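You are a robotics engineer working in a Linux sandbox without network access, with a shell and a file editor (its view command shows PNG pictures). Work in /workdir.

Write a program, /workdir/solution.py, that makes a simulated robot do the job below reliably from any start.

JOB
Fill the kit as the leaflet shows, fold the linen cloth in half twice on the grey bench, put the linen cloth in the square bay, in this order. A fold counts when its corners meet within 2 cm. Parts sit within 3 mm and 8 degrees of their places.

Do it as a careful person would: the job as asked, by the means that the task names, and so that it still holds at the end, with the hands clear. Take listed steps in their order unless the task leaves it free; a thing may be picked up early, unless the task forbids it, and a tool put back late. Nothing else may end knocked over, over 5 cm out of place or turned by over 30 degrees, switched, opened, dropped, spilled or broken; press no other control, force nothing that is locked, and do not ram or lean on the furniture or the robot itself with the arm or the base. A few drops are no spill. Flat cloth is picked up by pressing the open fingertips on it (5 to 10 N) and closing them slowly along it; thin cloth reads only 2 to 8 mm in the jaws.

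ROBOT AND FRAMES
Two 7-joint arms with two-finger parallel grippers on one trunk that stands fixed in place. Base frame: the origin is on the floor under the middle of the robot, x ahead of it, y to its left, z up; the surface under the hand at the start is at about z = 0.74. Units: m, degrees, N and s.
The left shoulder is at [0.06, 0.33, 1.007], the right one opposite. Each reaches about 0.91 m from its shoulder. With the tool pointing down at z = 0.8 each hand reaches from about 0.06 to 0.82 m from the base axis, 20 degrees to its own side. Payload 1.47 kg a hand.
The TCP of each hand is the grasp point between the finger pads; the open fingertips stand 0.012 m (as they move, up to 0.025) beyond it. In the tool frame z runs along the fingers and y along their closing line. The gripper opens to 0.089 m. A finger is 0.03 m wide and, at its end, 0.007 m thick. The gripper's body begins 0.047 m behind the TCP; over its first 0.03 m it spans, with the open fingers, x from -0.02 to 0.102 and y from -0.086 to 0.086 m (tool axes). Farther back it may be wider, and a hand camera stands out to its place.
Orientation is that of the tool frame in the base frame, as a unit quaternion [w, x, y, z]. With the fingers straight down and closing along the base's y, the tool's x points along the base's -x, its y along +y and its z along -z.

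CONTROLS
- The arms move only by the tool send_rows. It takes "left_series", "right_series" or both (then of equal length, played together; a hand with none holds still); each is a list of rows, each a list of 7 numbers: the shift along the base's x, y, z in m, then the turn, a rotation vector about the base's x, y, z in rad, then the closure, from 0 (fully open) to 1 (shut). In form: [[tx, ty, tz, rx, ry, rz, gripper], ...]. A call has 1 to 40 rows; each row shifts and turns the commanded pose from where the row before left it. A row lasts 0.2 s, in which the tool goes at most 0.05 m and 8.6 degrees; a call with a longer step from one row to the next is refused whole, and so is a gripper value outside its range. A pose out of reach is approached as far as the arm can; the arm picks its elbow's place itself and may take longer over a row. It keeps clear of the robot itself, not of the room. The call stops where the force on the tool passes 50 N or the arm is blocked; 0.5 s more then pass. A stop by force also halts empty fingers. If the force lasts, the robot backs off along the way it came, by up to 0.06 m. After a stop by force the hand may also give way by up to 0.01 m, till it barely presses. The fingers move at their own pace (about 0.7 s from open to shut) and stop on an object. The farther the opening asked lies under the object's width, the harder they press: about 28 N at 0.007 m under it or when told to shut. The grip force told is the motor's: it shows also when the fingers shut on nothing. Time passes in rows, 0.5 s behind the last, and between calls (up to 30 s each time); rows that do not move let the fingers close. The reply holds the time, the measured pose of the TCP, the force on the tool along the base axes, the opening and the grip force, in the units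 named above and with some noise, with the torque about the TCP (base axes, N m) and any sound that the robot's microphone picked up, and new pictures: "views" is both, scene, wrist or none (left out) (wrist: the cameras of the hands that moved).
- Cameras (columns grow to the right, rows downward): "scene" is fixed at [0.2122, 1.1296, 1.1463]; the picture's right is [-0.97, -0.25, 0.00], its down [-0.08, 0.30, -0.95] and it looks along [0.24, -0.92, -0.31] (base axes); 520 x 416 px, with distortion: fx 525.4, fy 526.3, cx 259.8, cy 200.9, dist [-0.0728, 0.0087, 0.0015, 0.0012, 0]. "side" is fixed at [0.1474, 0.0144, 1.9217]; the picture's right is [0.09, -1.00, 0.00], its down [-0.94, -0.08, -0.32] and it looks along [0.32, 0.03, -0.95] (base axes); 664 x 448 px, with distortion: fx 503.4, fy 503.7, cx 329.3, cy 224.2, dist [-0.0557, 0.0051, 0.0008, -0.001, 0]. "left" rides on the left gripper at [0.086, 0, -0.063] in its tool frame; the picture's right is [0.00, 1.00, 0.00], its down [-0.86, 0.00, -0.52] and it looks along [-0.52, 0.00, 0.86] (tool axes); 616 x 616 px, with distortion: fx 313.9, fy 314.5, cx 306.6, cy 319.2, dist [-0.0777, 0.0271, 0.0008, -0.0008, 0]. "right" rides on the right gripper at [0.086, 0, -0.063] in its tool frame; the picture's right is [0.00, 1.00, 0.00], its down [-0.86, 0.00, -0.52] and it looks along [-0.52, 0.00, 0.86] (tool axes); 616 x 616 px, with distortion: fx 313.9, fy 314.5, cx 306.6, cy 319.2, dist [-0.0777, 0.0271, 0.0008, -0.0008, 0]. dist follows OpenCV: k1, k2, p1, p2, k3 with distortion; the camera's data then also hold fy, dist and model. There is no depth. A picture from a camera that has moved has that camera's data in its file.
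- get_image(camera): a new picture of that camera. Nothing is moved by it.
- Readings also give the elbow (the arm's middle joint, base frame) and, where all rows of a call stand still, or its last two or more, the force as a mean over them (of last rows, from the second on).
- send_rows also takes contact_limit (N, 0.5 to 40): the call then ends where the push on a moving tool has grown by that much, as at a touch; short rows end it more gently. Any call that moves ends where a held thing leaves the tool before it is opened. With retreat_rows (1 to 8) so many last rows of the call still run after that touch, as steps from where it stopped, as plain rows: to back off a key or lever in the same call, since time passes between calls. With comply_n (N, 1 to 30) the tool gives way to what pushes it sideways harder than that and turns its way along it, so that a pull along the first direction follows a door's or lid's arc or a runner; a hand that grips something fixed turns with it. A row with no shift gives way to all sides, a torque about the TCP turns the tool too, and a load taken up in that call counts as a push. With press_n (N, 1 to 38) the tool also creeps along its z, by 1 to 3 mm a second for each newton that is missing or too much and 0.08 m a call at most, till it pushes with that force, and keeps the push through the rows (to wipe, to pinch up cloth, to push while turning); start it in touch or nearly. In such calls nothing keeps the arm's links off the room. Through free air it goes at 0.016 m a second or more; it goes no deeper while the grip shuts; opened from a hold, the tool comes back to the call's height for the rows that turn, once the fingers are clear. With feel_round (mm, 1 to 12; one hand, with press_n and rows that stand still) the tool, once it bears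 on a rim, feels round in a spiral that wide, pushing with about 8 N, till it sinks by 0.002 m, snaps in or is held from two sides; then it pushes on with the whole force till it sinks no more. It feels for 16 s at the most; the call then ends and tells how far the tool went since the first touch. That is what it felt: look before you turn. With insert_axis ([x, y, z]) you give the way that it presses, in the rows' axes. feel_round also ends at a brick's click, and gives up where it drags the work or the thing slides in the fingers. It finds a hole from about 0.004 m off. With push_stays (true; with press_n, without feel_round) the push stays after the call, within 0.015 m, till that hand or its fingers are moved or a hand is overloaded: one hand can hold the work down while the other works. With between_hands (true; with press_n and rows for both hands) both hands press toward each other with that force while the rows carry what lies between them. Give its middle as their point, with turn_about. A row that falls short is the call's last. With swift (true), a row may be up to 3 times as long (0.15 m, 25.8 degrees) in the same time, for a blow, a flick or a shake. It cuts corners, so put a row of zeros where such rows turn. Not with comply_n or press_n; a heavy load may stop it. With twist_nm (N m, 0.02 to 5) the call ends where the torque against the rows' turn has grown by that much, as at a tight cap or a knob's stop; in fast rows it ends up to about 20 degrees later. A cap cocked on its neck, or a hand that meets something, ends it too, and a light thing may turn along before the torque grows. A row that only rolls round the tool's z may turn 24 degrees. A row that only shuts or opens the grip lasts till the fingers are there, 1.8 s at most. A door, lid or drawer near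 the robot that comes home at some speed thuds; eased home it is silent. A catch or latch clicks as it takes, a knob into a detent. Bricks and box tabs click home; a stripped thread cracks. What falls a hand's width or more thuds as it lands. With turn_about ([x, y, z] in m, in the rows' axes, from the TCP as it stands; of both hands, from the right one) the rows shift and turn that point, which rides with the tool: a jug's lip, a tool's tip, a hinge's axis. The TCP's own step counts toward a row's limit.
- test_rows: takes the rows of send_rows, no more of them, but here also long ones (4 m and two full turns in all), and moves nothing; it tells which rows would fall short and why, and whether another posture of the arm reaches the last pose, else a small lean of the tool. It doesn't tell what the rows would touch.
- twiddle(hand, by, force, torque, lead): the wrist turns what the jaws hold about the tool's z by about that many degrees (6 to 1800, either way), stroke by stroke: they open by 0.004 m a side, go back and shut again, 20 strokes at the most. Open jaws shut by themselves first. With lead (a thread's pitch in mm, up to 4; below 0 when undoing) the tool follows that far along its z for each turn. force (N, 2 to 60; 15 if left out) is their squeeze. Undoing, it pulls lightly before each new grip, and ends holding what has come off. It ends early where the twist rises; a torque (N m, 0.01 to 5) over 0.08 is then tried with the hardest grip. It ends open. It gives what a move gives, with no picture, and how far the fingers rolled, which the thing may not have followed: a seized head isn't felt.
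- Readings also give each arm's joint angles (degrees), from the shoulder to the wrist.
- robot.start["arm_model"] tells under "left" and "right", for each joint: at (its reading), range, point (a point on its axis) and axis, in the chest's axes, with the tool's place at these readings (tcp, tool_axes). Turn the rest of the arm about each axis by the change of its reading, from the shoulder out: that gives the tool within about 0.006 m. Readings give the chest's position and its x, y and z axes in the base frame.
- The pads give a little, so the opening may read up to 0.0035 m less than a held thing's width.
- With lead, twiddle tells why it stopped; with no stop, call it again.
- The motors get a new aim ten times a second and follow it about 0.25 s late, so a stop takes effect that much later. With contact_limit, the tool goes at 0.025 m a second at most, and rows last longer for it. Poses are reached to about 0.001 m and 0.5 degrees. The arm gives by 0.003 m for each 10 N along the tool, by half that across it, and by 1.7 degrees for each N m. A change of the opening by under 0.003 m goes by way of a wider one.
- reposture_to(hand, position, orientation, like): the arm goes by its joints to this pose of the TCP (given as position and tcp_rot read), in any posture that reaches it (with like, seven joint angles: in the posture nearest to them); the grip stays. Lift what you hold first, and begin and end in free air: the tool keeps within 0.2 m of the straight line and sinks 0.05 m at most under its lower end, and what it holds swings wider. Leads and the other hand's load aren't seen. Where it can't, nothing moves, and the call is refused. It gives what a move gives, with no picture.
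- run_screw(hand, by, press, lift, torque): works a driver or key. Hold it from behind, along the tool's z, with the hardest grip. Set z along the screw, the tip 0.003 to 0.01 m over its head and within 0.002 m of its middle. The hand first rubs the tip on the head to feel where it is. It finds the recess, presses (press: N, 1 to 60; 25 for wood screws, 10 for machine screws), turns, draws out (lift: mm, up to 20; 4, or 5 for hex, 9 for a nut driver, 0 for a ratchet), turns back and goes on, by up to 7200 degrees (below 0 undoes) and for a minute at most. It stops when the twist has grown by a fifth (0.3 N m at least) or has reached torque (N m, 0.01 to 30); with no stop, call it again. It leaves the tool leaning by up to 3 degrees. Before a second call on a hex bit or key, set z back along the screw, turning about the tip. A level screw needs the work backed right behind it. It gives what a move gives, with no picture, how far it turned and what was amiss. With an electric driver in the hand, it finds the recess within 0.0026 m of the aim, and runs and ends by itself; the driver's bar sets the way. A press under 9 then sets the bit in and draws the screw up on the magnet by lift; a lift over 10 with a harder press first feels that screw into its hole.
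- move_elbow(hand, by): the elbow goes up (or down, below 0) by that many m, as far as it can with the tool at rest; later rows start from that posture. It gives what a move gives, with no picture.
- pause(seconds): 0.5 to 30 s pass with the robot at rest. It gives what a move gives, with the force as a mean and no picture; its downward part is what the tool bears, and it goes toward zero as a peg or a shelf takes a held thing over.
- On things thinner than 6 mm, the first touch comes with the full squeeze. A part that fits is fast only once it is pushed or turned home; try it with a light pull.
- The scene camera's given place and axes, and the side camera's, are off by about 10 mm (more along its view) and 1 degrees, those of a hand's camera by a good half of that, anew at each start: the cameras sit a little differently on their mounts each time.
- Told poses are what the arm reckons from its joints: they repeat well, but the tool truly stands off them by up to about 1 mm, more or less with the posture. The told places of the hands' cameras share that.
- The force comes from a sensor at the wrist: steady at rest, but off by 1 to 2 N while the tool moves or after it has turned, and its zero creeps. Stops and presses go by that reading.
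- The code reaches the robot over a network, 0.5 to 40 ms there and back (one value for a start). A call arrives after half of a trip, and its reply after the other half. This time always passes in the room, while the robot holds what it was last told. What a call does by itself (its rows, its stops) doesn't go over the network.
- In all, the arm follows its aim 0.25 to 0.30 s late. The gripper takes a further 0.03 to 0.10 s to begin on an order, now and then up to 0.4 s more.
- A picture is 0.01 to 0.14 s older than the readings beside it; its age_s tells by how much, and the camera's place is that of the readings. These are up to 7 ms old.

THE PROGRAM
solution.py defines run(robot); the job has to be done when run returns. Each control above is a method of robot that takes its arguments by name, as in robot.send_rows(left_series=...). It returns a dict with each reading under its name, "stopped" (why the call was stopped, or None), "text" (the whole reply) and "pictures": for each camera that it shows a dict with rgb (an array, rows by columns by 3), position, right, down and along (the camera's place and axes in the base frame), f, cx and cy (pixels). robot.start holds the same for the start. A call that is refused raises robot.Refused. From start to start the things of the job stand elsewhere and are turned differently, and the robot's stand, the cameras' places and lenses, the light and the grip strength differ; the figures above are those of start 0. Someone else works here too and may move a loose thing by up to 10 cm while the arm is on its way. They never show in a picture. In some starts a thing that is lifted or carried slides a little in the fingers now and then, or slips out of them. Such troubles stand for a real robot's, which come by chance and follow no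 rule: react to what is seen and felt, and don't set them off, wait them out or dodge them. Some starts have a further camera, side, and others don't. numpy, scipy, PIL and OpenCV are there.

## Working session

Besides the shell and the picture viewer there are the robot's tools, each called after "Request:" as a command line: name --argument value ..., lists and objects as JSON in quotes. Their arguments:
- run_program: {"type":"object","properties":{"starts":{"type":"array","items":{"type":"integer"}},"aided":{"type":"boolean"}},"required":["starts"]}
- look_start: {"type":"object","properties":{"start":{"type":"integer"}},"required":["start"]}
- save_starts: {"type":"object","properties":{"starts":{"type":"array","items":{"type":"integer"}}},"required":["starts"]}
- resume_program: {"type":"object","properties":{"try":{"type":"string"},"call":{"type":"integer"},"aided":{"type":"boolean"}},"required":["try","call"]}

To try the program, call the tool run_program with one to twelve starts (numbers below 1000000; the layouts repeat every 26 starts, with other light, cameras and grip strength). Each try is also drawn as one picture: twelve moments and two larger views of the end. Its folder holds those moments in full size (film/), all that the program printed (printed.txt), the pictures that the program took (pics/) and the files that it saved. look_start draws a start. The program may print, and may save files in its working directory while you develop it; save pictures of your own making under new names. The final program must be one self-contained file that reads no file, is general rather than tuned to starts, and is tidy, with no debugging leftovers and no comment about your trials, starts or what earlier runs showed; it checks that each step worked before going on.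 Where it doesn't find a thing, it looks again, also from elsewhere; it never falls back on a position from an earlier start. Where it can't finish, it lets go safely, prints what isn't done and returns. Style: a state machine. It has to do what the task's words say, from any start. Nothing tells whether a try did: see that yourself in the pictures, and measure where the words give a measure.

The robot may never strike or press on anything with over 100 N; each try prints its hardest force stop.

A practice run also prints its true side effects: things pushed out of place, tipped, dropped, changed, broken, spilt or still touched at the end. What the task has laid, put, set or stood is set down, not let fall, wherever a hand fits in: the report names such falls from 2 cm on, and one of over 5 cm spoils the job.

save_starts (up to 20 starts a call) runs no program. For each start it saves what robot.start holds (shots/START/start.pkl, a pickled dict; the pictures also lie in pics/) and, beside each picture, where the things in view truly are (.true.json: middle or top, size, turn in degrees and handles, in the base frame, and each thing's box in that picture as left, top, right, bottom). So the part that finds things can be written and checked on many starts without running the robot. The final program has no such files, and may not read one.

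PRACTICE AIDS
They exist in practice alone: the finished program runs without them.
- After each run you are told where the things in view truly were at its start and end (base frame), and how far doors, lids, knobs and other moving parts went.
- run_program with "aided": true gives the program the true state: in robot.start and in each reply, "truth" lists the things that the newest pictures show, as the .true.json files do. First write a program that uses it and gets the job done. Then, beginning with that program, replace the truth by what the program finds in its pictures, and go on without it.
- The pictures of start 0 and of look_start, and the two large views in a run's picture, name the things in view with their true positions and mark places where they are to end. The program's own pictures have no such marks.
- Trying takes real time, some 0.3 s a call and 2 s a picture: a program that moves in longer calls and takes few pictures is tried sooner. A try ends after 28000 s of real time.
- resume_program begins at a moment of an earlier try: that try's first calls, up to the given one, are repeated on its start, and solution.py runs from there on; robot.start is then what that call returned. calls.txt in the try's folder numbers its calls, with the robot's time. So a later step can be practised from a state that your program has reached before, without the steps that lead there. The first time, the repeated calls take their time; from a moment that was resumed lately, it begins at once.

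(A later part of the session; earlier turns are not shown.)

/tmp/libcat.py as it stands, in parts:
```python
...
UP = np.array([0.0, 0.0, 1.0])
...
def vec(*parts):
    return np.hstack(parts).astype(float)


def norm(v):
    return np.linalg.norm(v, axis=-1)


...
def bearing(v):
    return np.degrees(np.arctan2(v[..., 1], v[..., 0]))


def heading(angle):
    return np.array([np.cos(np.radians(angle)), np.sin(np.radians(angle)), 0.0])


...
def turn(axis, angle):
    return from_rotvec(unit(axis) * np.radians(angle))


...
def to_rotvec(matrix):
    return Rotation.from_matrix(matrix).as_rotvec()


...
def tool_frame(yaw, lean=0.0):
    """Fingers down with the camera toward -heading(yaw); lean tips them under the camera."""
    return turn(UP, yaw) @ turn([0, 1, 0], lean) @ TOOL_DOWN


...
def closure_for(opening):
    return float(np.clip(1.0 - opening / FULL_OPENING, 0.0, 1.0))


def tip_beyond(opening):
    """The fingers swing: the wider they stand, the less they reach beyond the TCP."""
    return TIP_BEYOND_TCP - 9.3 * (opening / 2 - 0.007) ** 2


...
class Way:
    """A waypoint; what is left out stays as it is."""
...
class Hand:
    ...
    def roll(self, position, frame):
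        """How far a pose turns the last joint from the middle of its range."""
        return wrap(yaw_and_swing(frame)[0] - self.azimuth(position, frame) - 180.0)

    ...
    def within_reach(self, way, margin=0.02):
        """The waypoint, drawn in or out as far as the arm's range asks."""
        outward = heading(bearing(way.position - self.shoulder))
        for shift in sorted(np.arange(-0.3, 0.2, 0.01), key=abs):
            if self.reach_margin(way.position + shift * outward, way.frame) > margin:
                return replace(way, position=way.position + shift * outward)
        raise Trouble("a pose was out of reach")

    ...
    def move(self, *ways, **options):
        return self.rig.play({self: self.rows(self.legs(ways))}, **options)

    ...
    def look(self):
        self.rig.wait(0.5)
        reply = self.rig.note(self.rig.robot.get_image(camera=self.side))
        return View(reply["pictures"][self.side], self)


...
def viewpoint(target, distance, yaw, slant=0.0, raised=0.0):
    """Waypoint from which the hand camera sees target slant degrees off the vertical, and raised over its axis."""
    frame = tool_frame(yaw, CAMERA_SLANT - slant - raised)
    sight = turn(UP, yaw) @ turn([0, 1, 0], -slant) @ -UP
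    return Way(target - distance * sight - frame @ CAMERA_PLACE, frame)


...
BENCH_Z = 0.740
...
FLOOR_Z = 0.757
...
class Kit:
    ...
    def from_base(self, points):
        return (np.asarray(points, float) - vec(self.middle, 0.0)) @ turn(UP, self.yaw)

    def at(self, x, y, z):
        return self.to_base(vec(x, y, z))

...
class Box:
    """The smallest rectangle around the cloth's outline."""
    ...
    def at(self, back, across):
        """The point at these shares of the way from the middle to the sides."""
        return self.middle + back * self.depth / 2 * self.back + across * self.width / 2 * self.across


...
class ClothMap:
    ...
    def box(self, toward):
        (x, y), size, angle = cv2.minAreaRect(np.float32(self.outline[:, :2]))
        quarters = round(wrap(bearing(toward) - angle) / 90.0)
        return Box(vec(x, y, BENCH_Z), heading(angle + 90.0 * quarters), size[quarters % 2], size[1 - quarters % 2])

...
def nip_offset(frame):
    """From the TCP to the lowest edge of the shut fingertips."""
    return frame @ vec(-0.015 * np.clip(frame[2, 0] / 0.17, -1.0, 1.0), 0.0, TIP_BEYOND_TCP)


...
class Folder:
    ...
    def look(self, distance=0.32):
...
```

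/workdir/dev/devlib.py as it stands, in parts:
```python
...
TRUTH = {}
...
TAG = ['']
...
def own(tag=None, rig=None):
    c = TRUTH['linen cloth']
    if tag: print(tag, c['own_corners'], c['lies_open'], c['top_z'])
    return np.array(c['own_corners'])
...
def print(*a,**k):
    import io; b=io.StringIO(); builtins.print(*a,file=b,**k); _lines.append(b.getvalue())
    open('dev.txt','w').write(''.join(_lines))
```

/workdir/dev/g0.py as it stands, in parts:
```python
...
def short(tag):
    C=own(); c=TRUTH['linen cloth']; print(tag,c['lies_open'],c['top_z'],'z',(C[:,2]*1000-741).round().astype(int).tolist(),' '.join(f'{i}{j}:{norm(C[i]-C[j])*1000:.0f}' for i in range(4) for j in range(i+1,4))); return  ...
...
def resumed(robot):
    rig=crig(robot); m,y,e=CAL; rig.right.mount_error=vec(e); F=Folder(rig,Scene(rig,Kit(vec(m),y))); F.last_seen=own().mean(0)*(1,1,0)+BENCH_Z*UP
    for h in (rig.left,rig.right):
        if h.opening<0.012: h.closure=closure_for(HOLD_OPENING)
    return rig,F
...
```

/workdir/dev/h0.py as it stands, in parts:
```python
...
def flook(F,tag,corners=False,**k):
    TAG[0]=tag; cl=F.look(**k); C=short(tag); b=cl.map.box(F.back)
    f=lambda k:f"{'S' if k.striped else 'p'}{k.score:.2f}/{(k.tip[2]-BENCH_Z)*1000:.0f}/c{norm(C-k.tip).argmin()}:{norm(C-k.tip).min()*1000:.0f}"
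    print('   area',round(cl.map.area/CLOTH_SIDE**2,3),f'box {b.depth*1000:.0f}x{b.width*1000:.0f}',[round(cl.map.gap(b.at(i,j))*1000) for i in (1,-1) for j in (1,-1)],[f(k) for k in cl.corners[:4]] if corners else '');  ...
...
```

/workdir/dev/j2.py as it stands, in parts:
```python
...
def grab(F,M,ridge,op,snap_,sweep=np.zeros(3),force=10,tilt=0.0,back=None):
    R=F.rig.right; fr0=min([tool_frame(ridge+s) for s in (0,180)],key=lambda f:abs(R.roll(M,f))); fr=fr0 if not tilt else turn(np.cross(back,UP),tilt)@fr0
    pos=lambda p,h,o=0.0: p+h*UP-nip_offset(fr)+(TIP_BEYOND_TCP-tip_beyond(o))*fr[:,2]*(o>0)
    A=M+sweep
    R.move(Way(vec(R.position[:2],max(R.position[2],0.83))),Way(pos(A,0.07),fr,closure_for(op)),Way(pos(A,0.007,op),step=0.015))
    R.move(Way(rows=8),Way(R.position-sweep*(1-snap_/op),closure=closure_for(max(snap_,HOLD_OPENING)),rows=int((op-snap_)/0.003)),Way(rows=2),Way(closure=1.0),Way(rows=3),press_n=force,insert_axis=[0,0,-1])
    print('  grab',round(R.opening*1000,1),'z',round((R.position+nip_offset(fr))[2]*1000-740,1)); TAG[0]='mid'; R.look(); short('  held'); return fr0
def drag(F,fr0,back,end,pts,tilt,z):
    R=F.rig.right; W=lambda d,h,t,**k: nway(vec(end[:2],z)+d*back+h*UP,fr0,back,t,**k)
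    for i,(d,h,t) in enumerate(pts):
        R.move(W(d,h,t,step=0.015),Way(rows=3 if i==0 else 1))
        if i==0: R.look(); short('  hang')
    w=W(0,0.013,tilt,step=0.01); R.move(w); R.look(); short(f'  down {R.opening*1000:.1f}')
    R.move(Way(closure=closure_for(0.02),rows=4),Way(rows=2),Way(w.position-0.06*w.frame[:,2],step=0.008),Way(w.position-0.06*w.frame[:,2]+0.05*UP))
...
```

View /workdir/start0/pics/000_side.png

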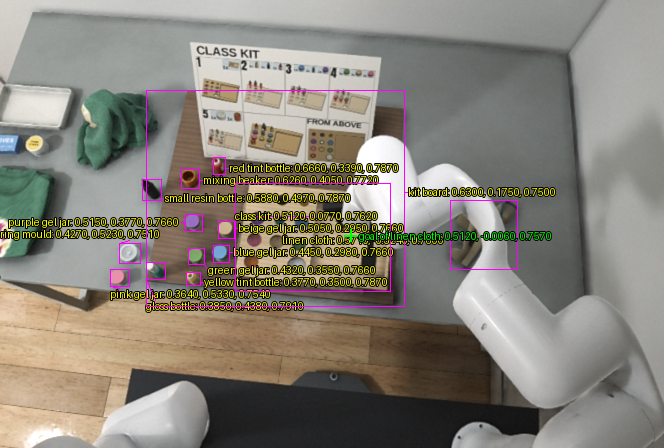

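```bash
cd /workdir && cat > dev/k3.py <<'F'
def packet(F):
    F.back=-heading(F.kit.yaw+90); F.last_seen=np.array(TRUTH['linen cloth']['centre'])*(1,1,0)+BENCH_Z*UP
    return flook(F,'fold2',distance=0.22)
def kc(F,tag): print('  ',tag,(F.kit.from_base(own())*1000-(0,0,740)).round().astype(int).tolist())
def stow2(F,cl,op=0.05,gap=0.006,tilt=5.0,side=0.0,force=8,sn=0.0,endy=-0.045):
    R=F.rig.right; box=cl.map.box(F.back); E=box.at(-1,side); N=E+(op-gap)*box.back; kc(F,'start'); print('stow',op,gap,tilt,side,force,sn)
    fr0=grab(F,N,bearing(box.across),op,sn,-op/2*box.back,force,tilt,box.back); kc(F,'held')
    if R.opening<0.001: return
    back=-heading(F.kit.yaw+90); fr0=min([tool_frame(F.kit.yaw+s) for s in (0,180)],key=lambda f:norm(to_rotvec(f@fr0.T)))
    end=F.kit.at(0,endy,FLOOR_Z); D=(N-end)@back
    drag(F,fr0,back,end,[(D-0.04,0.06,30),(D-0.10,0.075,30),(0.10,0.07,30),(0.03,0.035,30)],30,FLOOR_Z)
    TAG[0]='bay'; F.last_seen=F.kit.at(0,-0.083,FLOOR_Z)
    for yaw in (-110,-180,-250): R.move(R.within_reach(viewpoint(F.last_seen,0.25,yaw,15,12))); R.look()
    short('bay'); kc(F,'bay'); print(F.kit.from_base(np.array(TRUTH['linen cloth']['corners'])).round(3).tolist())
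F
cat > qy <<'F'
#!/bin/bash
cd /workdir; cat > /tmp/ex.py <<G
@guarded
def run(robot):
    rig,F=resumed(robot); R=rig.right
    $2
G
./rs $1 "dev/i0.py dev/j2.py dev/k3.py /tmp/ex.py"
F
chmod +x qy; ./qy 032_start0 'stow2(F,packet(F))'
```

```text
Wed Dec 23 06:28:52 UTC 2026
```

Request:
resume_program --try "059_start0" --call 129 --aided true

```text
start 0: the program ran to its end; ended at 319 s after 33 calls; force stops 0; side effects: none; picture: runs/063_start0/film.png
truly, at the start (base frame, m): green gel jar middle [0.432, 0.355, 0.766], turned -100.0 degrees; blue gel jar middle [0.445, 0.298, 0.766], turned 0.0 degrees; pink gel jar middle [0.364, 0.533, 0.754], turned -78.0 degrees; purple gel jar middle [0.515, 0.377, 0.766], turned 95.0 degrees; beige gel jar middle [0.505, 0.295, 0.766], turned 107.0 degrees; ring mould middle [0.427, 0.523, 0.751], turned 147.0 degrees; mixing beaker middle [0.626, 0.405, 0.772], turned 27.0 degrees; gloss bottle middle [0.385, 0.438, 0.791], turned 125.0 degrees; yellow tint bottle middle [0.377, 0.35, 0.787], turned -49.0 degrees; red tint bottle middle [0.666, 0.339, 0.787], turned 37.0 degrees; small resin bottle middle [0.588, 0.497, 0.787], turned 167.0 degrees; linen cloth middle [0.571, -0.324, 0.76], its own corners [[0.644, -0.424, 0.741], [0.592, -0.345, 0.741], [0.525, -0.253, 0.741], [0.463, -0.361, 0.741]], 25% lying open; grey bench top [0.735, 0.205, 0.74], turned -90.0 degrees; square bay top [0.512, -0.006, 0.757], turned -90.0 degrees; class kit middle [0.512, 0.077, 0.762], turned -90.0 degrees; kit board middle [0.63, 0.175, 0.75], turned -90.0 degrees
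truly, at the end (base frame, m): green gel jar middle [0.432, 0.355, 0.766], turned -100.0 degrees; blue gel jar middle [0.445, 0.298, 0.766], turned 0.0 degrees; pink gel jar middle [0.364, 0.533, 0.754], turned -78.0 degrees; purple gel jar middle [0.515, 0.377, 0.766], turned 95.0 degrees; beige gel jar middle [0.505, 0.295, 0.766], turned 107.0 degrees; ring mould middle [0.427, 0.523, 0.751], turned 147.0 degrees; mixing beaker middle [0.626, 0.405, 0.772], turned 27.0 degrees; gloss bottle middle [0.385, 0.438, 0.791], turned 125.0 degrees; yellow tint bottle middle [0.377, 0.35, 0.787], turned -49.0 degrees; red tint bottle middle [0.666, 0.339, 0.787], turned 37.0 degrees; small resin bottle middle [0.588, 0.497, 0.787], turned 167.0 degrees; linen cloth middle [0.515, -0.025, 0.762], its own corners [[0.474, -0.101, 0.785], [0.473, -0.082, 0.769], [0.454, -0.094, 0.765], [0.469, -0.108, 0.776]], 26% lying open; grey bench top [0.735, 0.205, 0.74], turned -90.0 degrees; square bay top [0.512, -0.006, 0.757], turned -90.0 degrees; class kit middle [0.512, 0.077, 0.762], turned -90.0 degrees; kit board middle [0.63, 0.175, 0.75], turned -90.0 degrees
```

```bash
cd /workdir && H=0.12 ./cshow 063 fold2,mid,bay 3
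```

```text
== 063_start0
fold2 0.26 0.761 z [8, 9, 0, 0] 01:5 02:14 03:12 12:11 13:16 23:20
   area 0.265 box 148x142 [10, 9, 4, 17]
   start [[-65, -401, 9], [-67, -397, 10], [-70, -391, 1], [-59, -408, 1]]
stow 0.05 0.006 5.0 0.0 8 0.0
  grab 2.0 z 2.8
  held 0.23 0.769 z [11, 10, 0, 0] 01:13 02:18 03:13 12:14 13:22 23:21
   held [[-50, -424, 12], [-51, -411, 11], [-60, -414, 1], [-47, -430, 1]]
  hang 0.19 0.827 z [10, 7, 0, 0] 01:18 02:18 03:11 12:17 13:24 23:19
  down 2.0 0.25 0.787 z [44, 28, 24, 35] 01:26 02:29 03:12 12:23 13:28 23:23
bay 0.26 0.787 z [44, 28, 24, 35] 01:25 02:29 03:12 12:23 13:27 23:23
   bay [[-38, -179, 45], [-39, -160, 29], [-58, -172, 25], [-43, -186, 36]]
[[-0.063, -0.037, 0.758], [-0.043, -0.186, 0.776], [0.08, -0.163, 0.759], [0.049, -0.031, 0.766]]
```

View /workdir/v/a.png

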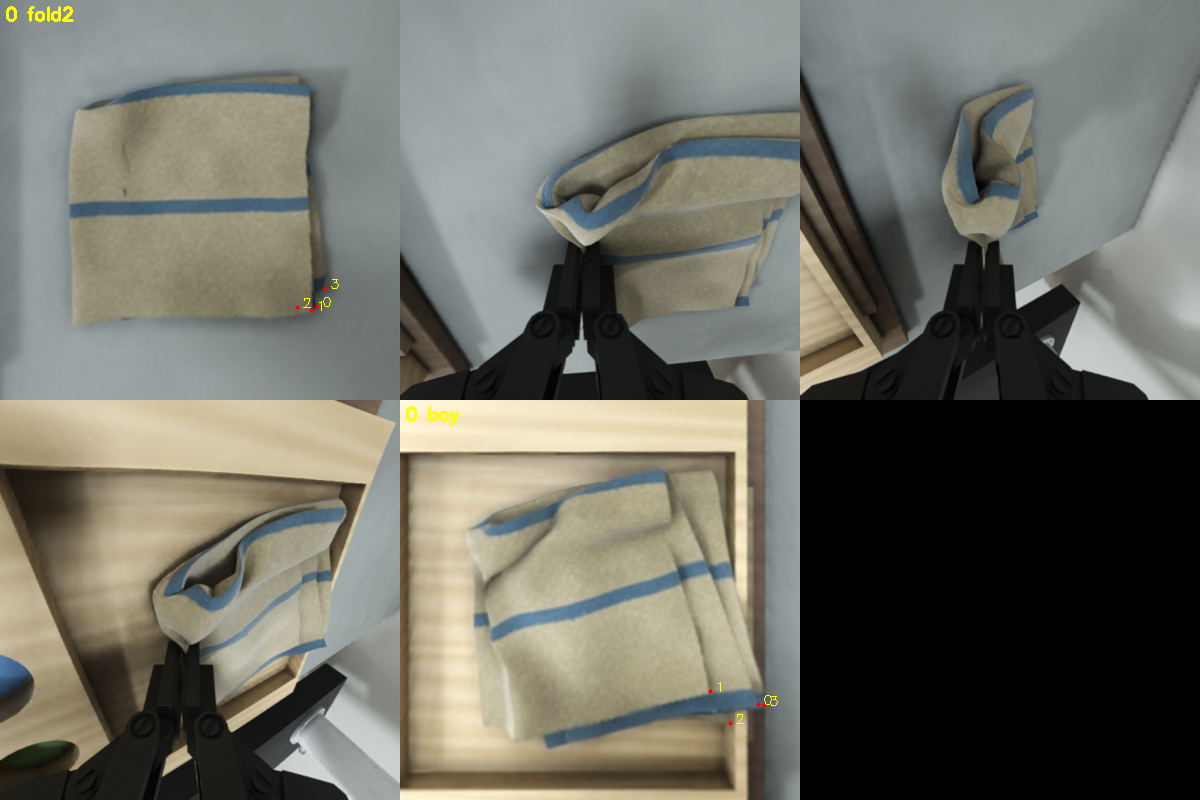

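```bash
cd /workdir && cat >> dev/k3.py <<'F'
def tpacket(F):
    F.back=-heading(F.kit.yaw+90); return Box(vec(np.array(TRUTH['linen cloth']['centre'])[:2],BENCH_Z),F.back,0.145,0.142)
def baylook(F):
    R=F.rig.right; TAG[0]='mid'; R.move(R.within_reach(viewpoint(F.kit.at(0,-0.083,FLOOR_Z),0.2,-180,15,0))); R.look()
    short('bay'); kc(F,'bay'); print((F.kit.from_base(np.array(TRUTH['linen cloth']['corners']))*1000-(0,0,740)).round().astype(int).tolist())
def stow3(F,box,b,ridge,op,sn,force=9,high=0.13,tilt=0):
    """pleat pinch at share b of depth; ridge 0 = along back"""
    R=F.rig.right; M=box.at(b,0); print('stow3',b,ridge,op,sn,force,high); TAG[0]='mid'; kc(F,'start')
    fr=grab(F,M,bearing(box.back)+ridge,op,sn,force=force); kc(F,'held')
    if R.opening<0.001: return
    end=F.kit.at(0,-0.083,FLOOR_Z)+M-box.middle
    W=lambda p,**k: Way(p-nip_offset(fr),fr,**k)
    if b==0:
        R.move(W(M+high*UP,step=0.015),Way(rows=2)); R.look(); short('  hang')
        R.move(W(vec(end[:2],BENCH_Z+high),step=0.02),Way(rows=4),W(end+0.012*UP,step=0.01)); R.look(); short('  down')
    else:
        D=(M-end)@box.back
        R.move(W(M-0.04*box.back+high*UP,step=0.012)); R.look(); short('  hang')
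        R.move(W(vec(end[:2],BENCH_Z+high+0.015)+0.1*box.back,step=0.015),W(end+0.03*box.back+0.035*UP,step=0.015),W(end+0.012*UP,step=0.01)); R.look(); short('  down')
    R.move(Way(closure=closure_for(op+0.005),rows=int(op/0.004)),press_n=2,insert_axis=[0,0,-1])
    R.move(Way(R.position+0.08*UP,step=0.02)); baylook(F)
F
./qy 032_start0 'stow3(F,tpacket(F),-0.75,0,0.04,0.0,high=0.06)'
```

```text
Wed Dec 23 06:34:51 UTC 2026
```

Request:
resume_program --try "059_start0" --call 138 --aided true

```text
start 0: the program ran to its end; ended at 312 s after 15 calls; force stops 0; side effects: none; picture: runs/064_start0/film.png
truly, at the start (base frame, m): green gel jar middle [0.432, 0.355, 0.766], turned -100.0 degrees; blue gel jar middle [0.445, 0.298, 0.766], turned 0.0 degrees; pink gel jar middle [0.364, 0.533, 0.754], turned -78.0 degrees; purple gel jar middle [0.515, 0.377, 0.766], turned 95.0 degrees; beige gel jar middle [0.505, 0.295, 0.766], turned 107.0 degrees; ring mould middle [0.427, 0.523, 0.751], turned 147.0 degrees; mixing beaker middle [0.626, 0.405, 0.772], turned 27.0 degrees; gloss bottle middle [0.385, 0.438, 0.791], turned 125.0 degrees; yellow tint bottle middle [0.377, 0.35, 0.787], turned -49.0 degrees; red tint bottle middle [0.666, 0.339, 0.787], turned 37.0 degrees; small resin bottle middle [0.588, 0.497, 0.787], turned 167.0 degrees; linen cloth middle [0.571, -0.324, 0.76], its own corners [[0.644, -0.424, 0.741], [0.592, -0.345, 0.741], [0.525, -0.253, 0.741], [0.463, -0.361, 0.741]], 25% lying open; grey bench top [0.735, 0.205, 0.74], turned -90.0 degrees; square bay top [0.512, -0.006, 0.757], turned -90.0 degrees; class kit middle [0.512, 0.077, 0.762], turned -90.0 degrees; kit board middle [0.63, 0.175,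 0.75], turned -90.0 degrees
truly, at the end (base frame, m): green gel jar middle [0.432, 0.355, 0.766], turned -100.0 degrees; blue gel jar middle [0.445, 0.298, 0.766], turned 0.0 degrees; pink gel jar middle [0.364, 0.533, 0.754], turned -78.0 degrees; purple gel jar middle [0.515, 0.377, 0.766], turned 95.0 degrees; beige gel jar middle [0.505, 0.295, 0.766], turned 107.0 degrees; ring mould middle [0.427, 0.523, 0.751], turned 147.0 degrees; mixing beaker middle [0.626, 0.405, 0.772], turned 27.0 degrees; gloss bottle middle [0.385, 0.438, 0.791], turned 125.0 degrees; yellow tint bottle middle [0.377, 0.35, 0.787], turned -49.0 degrees; red tint bottle middle [0.666, 0.339, 0.787], turned 37.0 degrees; small resin bottle middle [0.588, 0.497, 0.787], turned 167.0 degrees; linen cloth middle [0.513, -0.004, 0.762], its own corners [[0.465, -0.073, 0.77], [0.451, -0.06, 0.768], [0.458, -0.074, 0.758], [0.473, -0.087, 0.758]], 27% lying open; grey bench top [0.735, 0.205, 0.74], turned -90.0 degrees; square bay top [0.512, -0.006, 0.757], turned -90.0 degrees; class kit middle [0.512, 0.077, 0.762], turned -90.0 degrees; kit board middle [0.63, 0.175, 0.75], turned -90.0 degrees
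```

```bash
cd /workdir && ./qy 032_start0 'stow3(F,tpacket(F),0,0,0.06,0.04)'
```

```text
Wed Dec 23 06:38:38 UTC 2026
```

Request:
resume_program --try "059_start0" --call 138 --aided true

```text
start 0: the program ran to its end; ended at 305 s after 15 calls; force stops 0; side effects: none; picture: runs/065_start0/film.png
truly, at the start (base frame, m): green gel jar middle [0.432, 0.355, 0.766], turned -100.0 degrees; blue gel jar middle [0.445, 0.298, 0.766], turned 0.0 degrees; pink gel jar middle [0.364, 0.533, 0.754], turned -78.0 degrees; purple gel jar middle [0.515, 0.377, 0.766], turned 95.0 degrees; beige gel jar middle [0.505, 0.295, 0.766], turned 107.0 degrees; ring mould middle [0.427, 0.523, 0.751], turned 147.0 degrees; mixing beaker middle [0.626, 0.405, 0.772], turned 27.0 degrees; gloss bottle middle [0.385, 0.438, 0.791], turned 125.0 degrees; yellow tint bottle middle [0.377, 0.35, 0.787], turned -49.0 degrees; red tint bottle middle [0.666, 0.339, 0.787], turned 37.0 degrees; small resin bottle middle [0.588, 0.497, 0.787], turned 167.0 degrees; linen cloth middle [0.571, -0.324, 0.76], its own corners [[0.644, -0.424, 0.741], [0.592, -0.345, 0.741], [0.525, -0.253, 0.741], [0.463, -0.361, 0.741]], 25% lying open; grey bench top [0.735, 0.205, 0.74], turned -90.0 degrees; square bay top [0.512, -0.006, 0.757], turned -90.0 degrees; class kit middle [0.512, 0.077, 0.762], turned -90.0 degrees; kit board middle [0.63, 0.175, 0.75], turned -90.0 degrees
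truly, at the end (base frame, m): green gel jar middle [0.432, 0.355, 0.766], turned -100.0 degrees; blue gel jar middle [0.445, 0.298, 0.766], turned 0.0 degrees; pink gel jar middle [0.364, 0.533, 0.754], turned -78.0 degrees; purple gel jar middle [0.515, 0.377, 0.766], turned 95.0 degrees; beige gel jar middle [0.505, 0.295, 0.766], turned 107.0 degrees; ring mould middle [0.427, 0.523, 0.751], turned 147.0 degrees; mixing beaker middle [0.626, 0.405, 0.772], turned 27.0 degrees; gloss bottle middle [0.385, 0.438, 0.791], turned 125.0 degrees; yellow tint bottle middle [0.377, 0.35, 0.787], turned -49.0 degrees; red tint bottle middle [0.666, 0.339, 0.787], turned 37.0 degrees; small resin bottle middle [0.588, 0.497, 0.787], turned 167.0 degrees; linen cloth middle [0.519, -0.007, 0.767], its own corners [[0.453, -0.071, 0.758], [0.446, -0.063, 0.758], [0.477, -0.063, 0.758], [0.46, -0.067, 0.758]], 22% lying open; grey bench top [0.735, 0.205, 0.74], turned -90.0 degrees; square bay top [0.512, -0.006, 0.757], turned -90.0 degrees; class kit middle [0.512, 0.077, 0.762], turned -90.0 degrees; kit board middle [0.63, 0.175, 0.75], turned -90.0 degrees
```

```bash
cd /workdir && H=0.12 ./cshow '06[45]' mid 4
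```

```text
== 064_start0
stow3 -0.75 0 0.04 0.0 9 0.06
   start [[-65, -401, 9], [-67, -397, 10], [-70, -391, 1], [-59, -408, 1]]
  grab 7.3 z 2.9
  held 0.24 0.769 z [12, 11, 0, 0] 01:9 02:13 03:18 12:12 13:25 23:19
   held [[-66, -393, 13], [-68, -384, 12], [-70, -389, 1], [-59, -405, 1]]
  hang 0.2 0.809 z [4, 3, 0, 0] 01:10 02:6 03:18 12:11 13:28 23:20
  down 0.25 0.788 z [29, 28, 17, 17] 01:19 02:14 03:20 12:21 13:37 23:18
bay 0.27 0.788 z [29, 27, 17, 17] 01:19 02:14 03:20 12:19 13:36 23:20
   bay [[-47, -151, 30], [-61, -138, 28], [-54, -152, 18], [-39, -165, 18]]
[[-67, -14, 20], [-39, -165, 18], [84, -132, 18], [51, -13, 32]]
== 065_start0
stow3 0 0 0.06 0.04 9 0.13
   start [[-65, -401, 9], [-67, -397, 10], [-70, -391, 1], [-59, -408, 1]]
  grab 10.7 z 2.5
  held 0.2 0.774 z [9, 10, 0, 0] 01:7 02:11 03:15 12:11 13:21 23:16
   held [[-45, -398, 10], [-48, -392, 11], [-43, -392, 1], [-36, -406, 1]]
  hang 0.11 0.897 z [96, 95, 91, 94] 01:5 02:15 03:11 12:15 13:14 23:10
  down 0.16 0.802 z [22, 22, 17, 17] 01:5 02:16 03:7 12:15 13:10 23:12
bay 0.22 0.788 z [17, 17, 17, 17] 01:11 02:25 03:8 12:31 13:15 23:17
   bay [[-59, -149, 18], [-66, -141, 18], [-35, -141, 18], [-52, -145, 18]]
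[[-59, -149, 18], [60, -152, 32], [69, -29, 27], [-35, -16, 18]]
```

View /workdir/v/a.png

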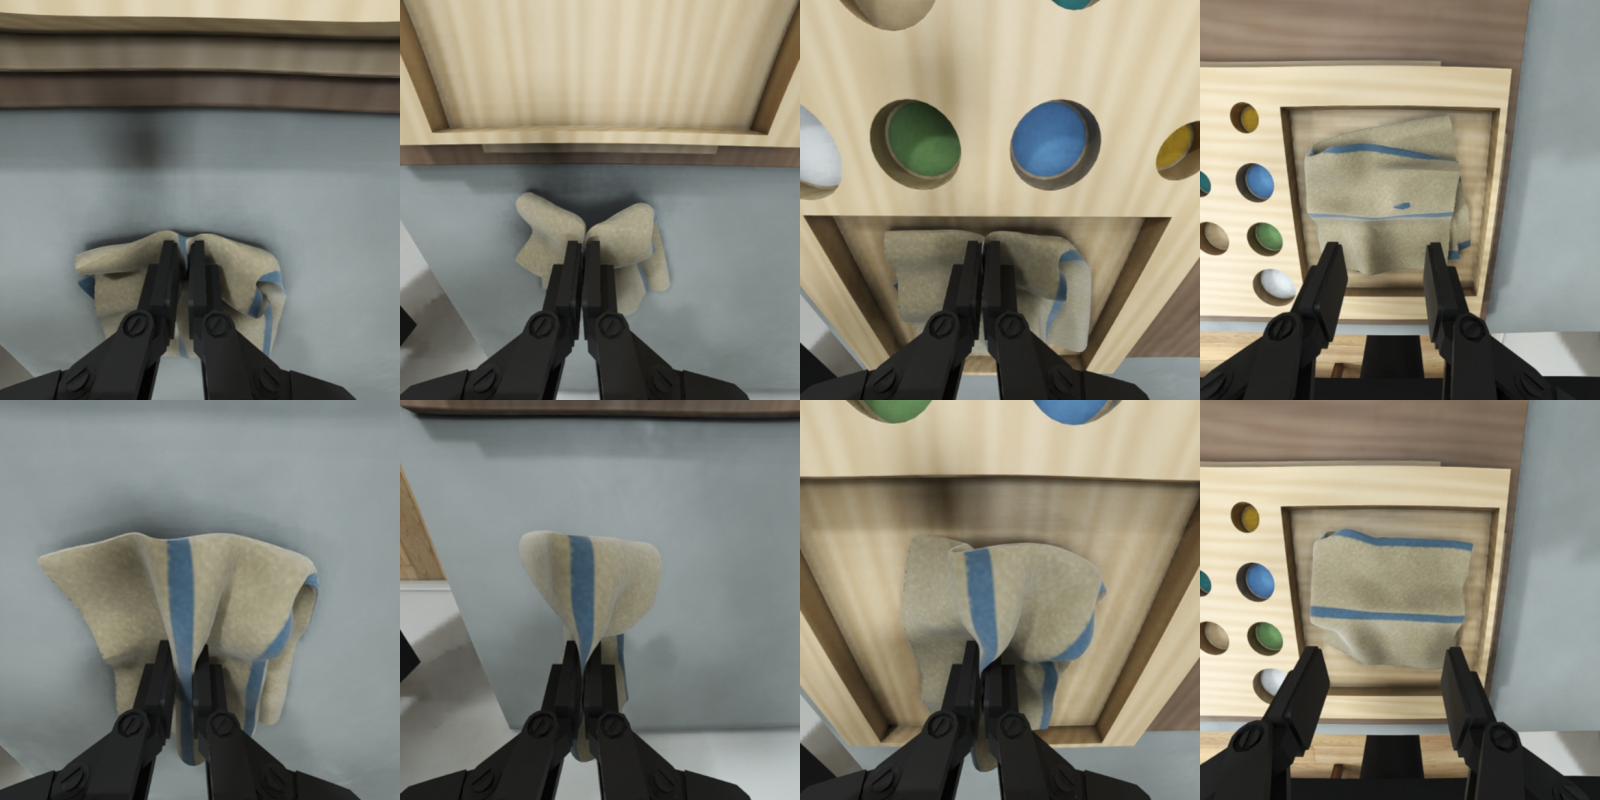

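```bash
cd /workdir && cat >> dev/k3.py <<'F'
def stow4(F,box,ridge,op,sn,force=9,high=0.10,press=5,extra=0.0):
    R=F.rig.right; M=box.middle; print('stow4',ridge,op,sn,force,high); TAG[0]='mid'; kc(F,'start')
    fr=grab(F,M,bearing(box.back)+ridge,op,sn,force=force); kc(F,'held')
    end=F.kit.at(0,-0.083,FLOOR_Z)
    W=lambda p,**k: Way(p-nip_offset(fr),fr,**k)
    R.move(W(M+high*UP,step=0.015),W(vec(end[:2],BENCH_Z+high),step=0.02),Way(rows=4),W(end+0.006*UP,step=0.008)); R.look(); short('  down'); kc(F,'down')
    R.move(Way(rows=8),Way(closure=closure_for(0.014)),Way(closure=closure_for(op+extra),rows=int(op/0.004)),press_n=press,insert_axis=[0,0,-1]); R.look(); short('  open'); print(R.position+nip_offset(fr)-end,R.opening)
    R.move(Way(R.position+0.08*UP,step=0.02)); baylook(F)
F
./qy 032_start0 'stow4(F,tpacket(F),0,0.06,0.04)'
```

```text
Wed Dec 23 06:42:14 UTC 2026
```

Request:
resume_program --try "059_start0" --call 138 --aided true

```text
start 0: the program ran to its end; ended at 306 s after 14 calls; force stops 0; side effects: none; picture: runs/066_start0/film.png
truly, at the start (base frame, m): green gel jar middle [0.432, 0.355, 0.766], turned -100.0 degrees; blue gel jar middle [0.445, 0.298, 0.766], turned 0.0 degrees; pink gel jar middle [0.364, 0.533, 0.754], turned -78.0 degrees; purple gel jar middle [0.515, 0.377, 0.766], turned 95.0 degrees; beige gel jar middle [0.505, 0.295, 0.766], turned 107.0 degrees; ring mould middle [0.427, 0.523, 0.751], turned 147.0 degrees; mixing beaker middle [0.626, 0.405, 0.772], turned 27.0 degrees; gloss bottle middle [0.385, 0.438, 0.791], turned 125.0 degrees; yellow tint bottle middle [0.377, 0.35, 0.787], turned -49.0 degrees; red tint bottle middle [0.666, 0.339, 0.787], turned 37.0 degrees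; small resin bottle middle [0.588, 0.497, 0.787], turned 167.0 degrees; linen cloth middle [0.571, -0.324, 0.76], its own corners [[0.644, -0.424, 0.741], [0.592, -0.345, 0.741], [0.525, -0.253, 0.741], [0.463, -0.361, 0.741]], 25% lying open; grey bench top [0.735, 0.205, 0.74], turned -90.0 degrees; square bay top [0.512, -0.006, 0.757], turned -90.0 degrees; class kit middle [0.512, 0.077, 0.762], turned -90.0 degrees; kit board middle [0.63, 0.175, 0.75], turned -90.0 degrees
truly, at the end (base frame, m): green gel jar middle [0.432, 0.355, 0.766], turned -100.0 degrees; blue gel jar middle [0.445, 0.298, 0.766], turned 0.0 degrees; pink gel jar middle [0.364, 0.533, 0.754], turned -78.0 degrees; purple gel jar middle [0.515, 0.377, 0.766], turned 95.0 degrees; beige gel jar middle [0.505, 0.295, 0.766], turned 107.0 degrees; ring mould middle [0.427, 0.523, 0.751], turned 147.0 degrees; mixing beaker middle [0.626, 0.405, 0.772], turned 27.0 degrees; gloss bottle middle [0.385, 0.438, 0.791], turned 125.0 degrees; yellow tint bottle middle [0.377, 0.35, 0.787], turned -49.0 degrees; red tint bottle middle [0.666, 0.339, 0.787], turned 37.0 degrees; small resin bottle middle [0.588, 0.497, 0.787], turned 167.0 degrees; linen cloth middle [0.514, -0.018, 0.764], its own corners [[0.476, -0.064, 0.759], [0.467, -0.056, 0.761], [0.45, -0.084, 0.758], [0.453, -0.089, 0.764]], 25% lying open; grey bench top [0.735, 0.205, 0.74], turned -90.0 degrees; square bay top [0.512, -0.006, 0.757], turned -90.0 degrees; class kit middle [0.512, 0.077, 0.762], turned -90.0 degrees; kit board middle [0.63, 0.175, 0.75], turned -90.0 degrees
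```

```bash
cd /workdir && ./qy 032_start0 'stow4(F,tpacket(F),90,0.05,0.0,force=8)'
```

```text
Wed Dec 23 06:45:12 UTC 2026
```

Request:
resume_program --try "059_start0" --call 138 --aided true

```text
start 0: the program ran to its end; ended at 305 s after 14 calls; force stops 0; side effects: none; picture: runs/067_start0/film.png
truly, at the start (base frame, m): green gel jar middle [0.432, 0.355, 0.766], turned -100.0 degrees; blue gel jar middle [0.445, 0.298, 0.766], turned 0.0 degrees; pink gel jar middle [0.364, 0.533, 0.754], turned -78.0 degrees; purple gel jar middle [0.515, 0.377, 0.766], turned 95.0 degrees; beige gel jar middle [0.505, 0.295, 0.766], turned 107.0 degrees; ring mould middle [0.427, 0.523, 0.751], turned 147.0 degrees; mixing beaker middle [0.626, 0.405, 0.772], turned 27.0 degrees; gloss bottle middle [0.385, 0.438, 0.791], turned 125.0 degrees; yellow tint bottle middle [0.377, 0.35, 0.787], turned -49.0 degrees; red tint bottle middle [0.666, 0.339, 0.787], turned 37.0 degrees; small resin bottle middle [0.588, 0.497, 0.787], turned 167.0 degrees; linen cloth middle [0.571, -0.324, 0.76], its own corners [[0.644, -0.424, 0.741], [0.592, -0.345, 0.741], [0.525, -0.253, 0.741], [0.463, -0.361, 0.741]], 25% lying open; grey bench top [0.735, 0.205, 0.74], turned -90.0 degrees; square bay top [0.512, -0.006, 0.757], turned -90.0 degrees; class kit middle [0.512, 0.077, 0.762], turned -90.0 degrees; kit board middle [0.63, 0.175, 0.75], turned -90.0 degrees
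truly, at the end (base frame, m): green gel jar middle [0.432, 0.355, 0.766], turned -100.0 degrees; blue gel jar middle [0.445, 0.298, 0.766], turned 0.0 degrees; pink gel jar middle [0.364, 0.533, 0.754], turned -78.0 degrees; purple gel jar middle [0.515, 0.377, 0.766], turned 95.0 degrees; beige gel jar middle [0.505, 0.295, 0.766], turned 107.0 degrees; ring mould middle [0.427, 0.523, 0.751], turned 147.0 degrees; mixing beaker middle [0.626, 0.405, 0.772], turned 27.0 degrees; gloss bottle middle [0.385, 0.438, 0.791], turned 125.0 degrees; yellow tint bottle middle [0.377, 0.35, 0.787], turned -49.0 degrees; red tint bottle middle [0.666, 0.339, 0.787], turned 37.0 degrees; small resin bottle middle [0.588, 0.497, 0.787], turned 167.0 degrees; linen cloth middle [0.509, -0.09, 0.764], its own corners [[0.49, -0.163, 0.742], [0.448, -0.053, 0.759], [0.452, -0.165, 0.741], [0.462, -0.178, 0.745]], 30% lying open; grey bench top [0.735, 0.205, 0.74], turned -90.0 degrees; square bay top [0.512, -0.006, 0.757], turned -90.0 degrees; class kit middle [0.512, 0.077, 0.762], turned -90.0 degrees; kit board middle [0.63, 0.175, 0.75], turned -90.0 degrees
```

```bash
cd /workdir && H=0.12 ./cshow '06[67]' mid 4
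```

```text
== 066_start0
stow4 0 0.06 0.04 9 0.1
   start [[-65, -401, 9], [-67, -397, 10], [-70, -391, 1], [-59, -408, 1]]
  grab 11.2 z 2.5
  held 0.2 0.773 z [10, 11, 0, 0] 01:7 02:14 03:14 12:11 13:20 23:18
   held [[-43, -399, 11], [-45, -392, 12], [-45, -390, 1], [-36, -406, 1]]
  down 0.24 0.787 z [19, 18, 17, 26] 01:23 02:51 03:51 12:33 13:35 23:10
   down [[-13, -143, 20], [-36, -139, 19], [-61, -161, 18], [-58, -165, 27]]
  open 0.25 0.782 z [18, 19, 17, 22] 01:14 02:34 03:36 12:33 13:36 23:8
[-0.003 -0.     0.   ] 0.06
bay 0.25 0.788 z [18, 20, 17, 23] 01:12 02:33 03:34 12:33 13:36 23:8
   bay [[-36, -142, 19], [-45, -134, 21], [-62, -162, 18], [-59, -167, 24]]
[[-59, -167, 24], [73, -172, 29], [72, -51, 25], [-48, -18, 30]]
== 067_start0
stow4 90 0.05 0.0 8 0.1
   start [[-65, -401, 9], [-67, -397, 10], [-70, -391, 1], [-59, -408, 1]]
  grab 10.0 z 2.4
  held 0.21 0.773 z [8, 8, 0, 0] 01:3 02:15 03:12 12:15 13:13 23:21
   held [[-64, -380, 9], [-62, -378, 9], [-71, -369, 1], [-61, -388, 1]]
  down 0.3 0.793 z [3, 21, 0, 2] 01:134 02:41 03:38 12:136 13:150 23:17
   down [[-18, -232, 4], [-62, -107, 22], [-58, -241, 1], [-48, -255, 3]]
  open 0.29 0.793 z [1, 18, 0, 4] 01:118 02:38 03:32 12:112 13:126 23:18
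[-0.002 -0.001 -0.001] 0.05
bay 0.3 0.797 z [1, 18, 0, 4] 01:119 02:38 03:32 12:114 13:127 23:17
   bay [[-22, -241, 2], [-64, -131, 19], [-60, -243, 1], [-50, -256, 5]]
[[-62, -69, 18], [-50, -256, 5], [77, -239, 1], [25, -84, 39]]
```

View /workdir/v/a.png

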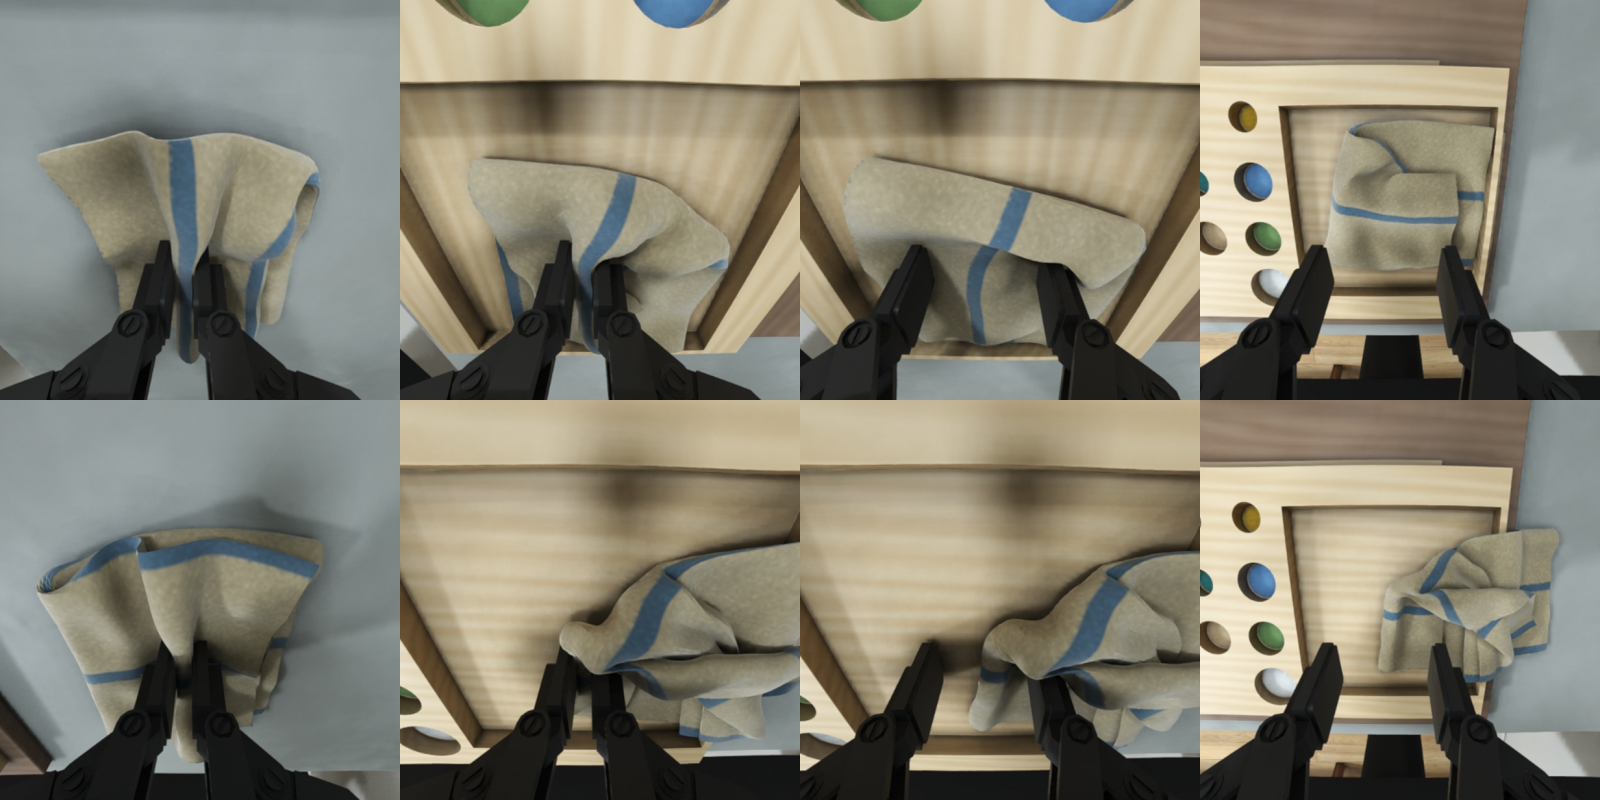

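```bash
cd /workdir && cat >> dev/k3.py <<'F'
def pinpush(F,E,back,op,gap=0.005,dz=0.0036,force=8,stop=0.010,per=0.003):
    R=F.rig.right; fr0=min([tool_frame(bearing(back)+s) for s in (90,-90)],key=lambda f:abs(R.roll(E,f))); P=E+(op-gap)*back
    def W(o,h=0.0,**k):
        t=np.degrees(np.arcsin(dz/(o+0.007))); f=turn(np.cross(back,UP),t)@fr0; y=f[:,1]*np.sign(f[:,1]@back)
        return Way(P+(dz+h)*UP-o/2*y-tip_beyond(o)*f[:,2],f,closure_for(o),**k)
    R.move(Way(vec(R.position[:2],max(R.position[2],0.83))),W(op,0.06),W(op,0.003,step=0.015))
    R.move(Way(rows=8),*[W(o,0.003) for o in np.arange(op-per,stop,-per)],Way(closure=1.0),Way(rows=3),press_n=force,insert_axis=[0,0,-1])
    print('  pinpush',round(R.opening*1000,1),'z',round((R.position+nip_offset(R.frame))[2]*1000-740,1)); TAG[0]='mid'; R.look(); short('  held'); kc(F,'held'); return fr0,P
def stow5(F,box,op,side=0.0,endy=-0.035,**k):
    R=F.rig.right; kc(F,'start'); print('stow5',op,side,k); E=box.at(-1,side)
    fr0,N=pinpush(F,E,box.back,op,**k)
    if R.opening<0.001: return
    back=-heading(F.kit.yaw+90); end=F.kit.at(0,endy,FLOOR_Z)+side*box.width/2*box.across; D=(N-end)@back
    drag(F,fr0,back,end,[(D-0.04,0.06,30),(D-0.10,0.075,30),(0.10,0.07,30),(0.03,0.035,30)],30,FLOOR_Z); baylook(F)
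F
./qy 032_start0 'stow5(F,packet(F).map.box(F.back),0.045)'
```

```text
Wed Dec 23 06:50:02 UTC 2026
```

Request:
resume_program --try "059_start0" --call 129 --aided true

```text
start 0: the program ran to its end; ended at 309 s after 27 calls; force stops 0; side effects: none; picture: runs/068_start0/film.png
truly, at the start (base frame, m): green gel jar middle [0.432, 0.355, 0.766], turned -100.0 degrees; blue gel jar middle [0.445, 0.298, 0.766], turned 0.0 degrees; pink gel jar middle [0.364, 0.533, 0.754], turned -78.0 degrees; purple gel jar middle [0.515, 0.377, 0.766], turned 95.0 degrees; beige gel jar middle [0.505, 0.295, 0.766], turned 107.0 degrees; ring mould middle [0.427, 0.523, 0.751], turned 147.0 degrees; mixing beaker middle [0.626, 0.405, 0.772], turned 27.0 degrees; gloss bottle middle [0.385, 0.438, 0.791], turned 125.0 degrees; yellow tint bottle middle [0.377, 0.35, 0.787], turned -49.0 degrees; red tint bottle middle [0.666, 0.339, 0.787], turned 37.0 degrees; small resin bottle middle [0.588, 0.497, 0.787], turned 167.0 degrees; linen cloth middle [0.571, -0.324, 0.76], its own corners [[0.644, -0.424, 0.741], [0.592, -0.345, 0.741], [0.525, -0.253, 0.741], [0.463, -0.361, 0.741]], 25% lying open; grey bench top [0.735, 0.205, 0.74], turned -90.0 degrees; square bay top [0.512, -0.006, 0.757], turned -90.0 degrees; class kit middle [0.512, 0.077, 0.762], turned -90.0 degrees; kit board middle [0.63, 0.175, 0.75], turned -90.0 degrees
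truly, at the end (base frame, m): green gel jar middle [0.432, 0.355, 0.766], turned -100.0 degrees; blue gel jar middle [0.445, 0.298, 0.766], turned 0.0 degrees; pink gel jar middle [0.364, 0.533, 0.754], turned -78.0 degrees; purple gel jar middle [0.515, 0.377, 0.766], turned 95.0 degrees; beige gel jar middle [0.505, 0.295, 0.766], turned 107.0 degrees; ring mould middle [0.427, 0.523, 0.751], turned 147.0 degrees; mixing beaker middle [0.626, 0.405, 0.772], turned 27.0 degrees; gloss bottle middle [0.385, 0.438, 0.791], turned 125.0 degrees; yellow tint bottle middle [0.377, 0.35, 0.787], turned -49.0 degrees; red tint bottle middle [0.666, 0.339, 0.787], turned 37.0 degrees; small resin bottle middle [0.588, 0.497, 0.787], turned 167.0 degrees; linen cloth middle [0.516, -0.003, 0.762], its own corners [[0.472, -0.074, 0.769], [0.465, -0.062, 0.768], [0.457, -0.078, 0.758], [0.468, -0.085, 0.759]], 26% lying open; grey bench top [0.735, 0.205, 0.74], turned -90.0 degrees; square bay top [0.512, -0.006, 0.757], turned -90.0 degrees; class kit middle [0.512, 0.077, 0.762], turned -90.0 degrees; kit board middle [0.63, 0.175, 0.75], turned -90.0 degrees
```

```bash
cd /workdir && H=0.12 ./cshow '068' mid 4
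```

```text
== 068_start0
fold2 0.26 0.761 z [8, 9, 0, 0] 01:5 02:14 03:12 12:11 13:16 23:20
   area 0.265 box 148x142 [10, 9, 4, 17]
   start [[-65, -401, 9], [-67, -397, 10], [-70, -391, 1], [-59, -408, 1]]
stow5 0.045 0.0 {}
  pinpush 6.0 z 3.1
  held 0.23 0.771 z [12, 11, 0, 0] 01:11 02:16 03:15 12:12 13:23 23:19
   held [[-57, -404, 13], [-60, -393, 12], [-65, -396, 1], [-54, -412, 1]]
  hang 0.18 0.828 z [9, 8, 0, 0] 01:13 02:15 03:15 12:14 13:25 23:18
  down 2.5 0.24 0.791 z [28, 27, 17, 20] 01:14 02:19 03:16 12:23 13:27 23:13
bay 0.26 0.785 z [28, 27, 17, 18] 01:14 02:19 03:15 12:20 13:25 23:13
   bay [[-40, -152, 29], [-47, -140, 28], [-55, -156, 18], [-44, -163, 19]]
[[-67, -22, 18], [-55, -156, 18], [82, -139, 19], [44, -7, 22]]
```

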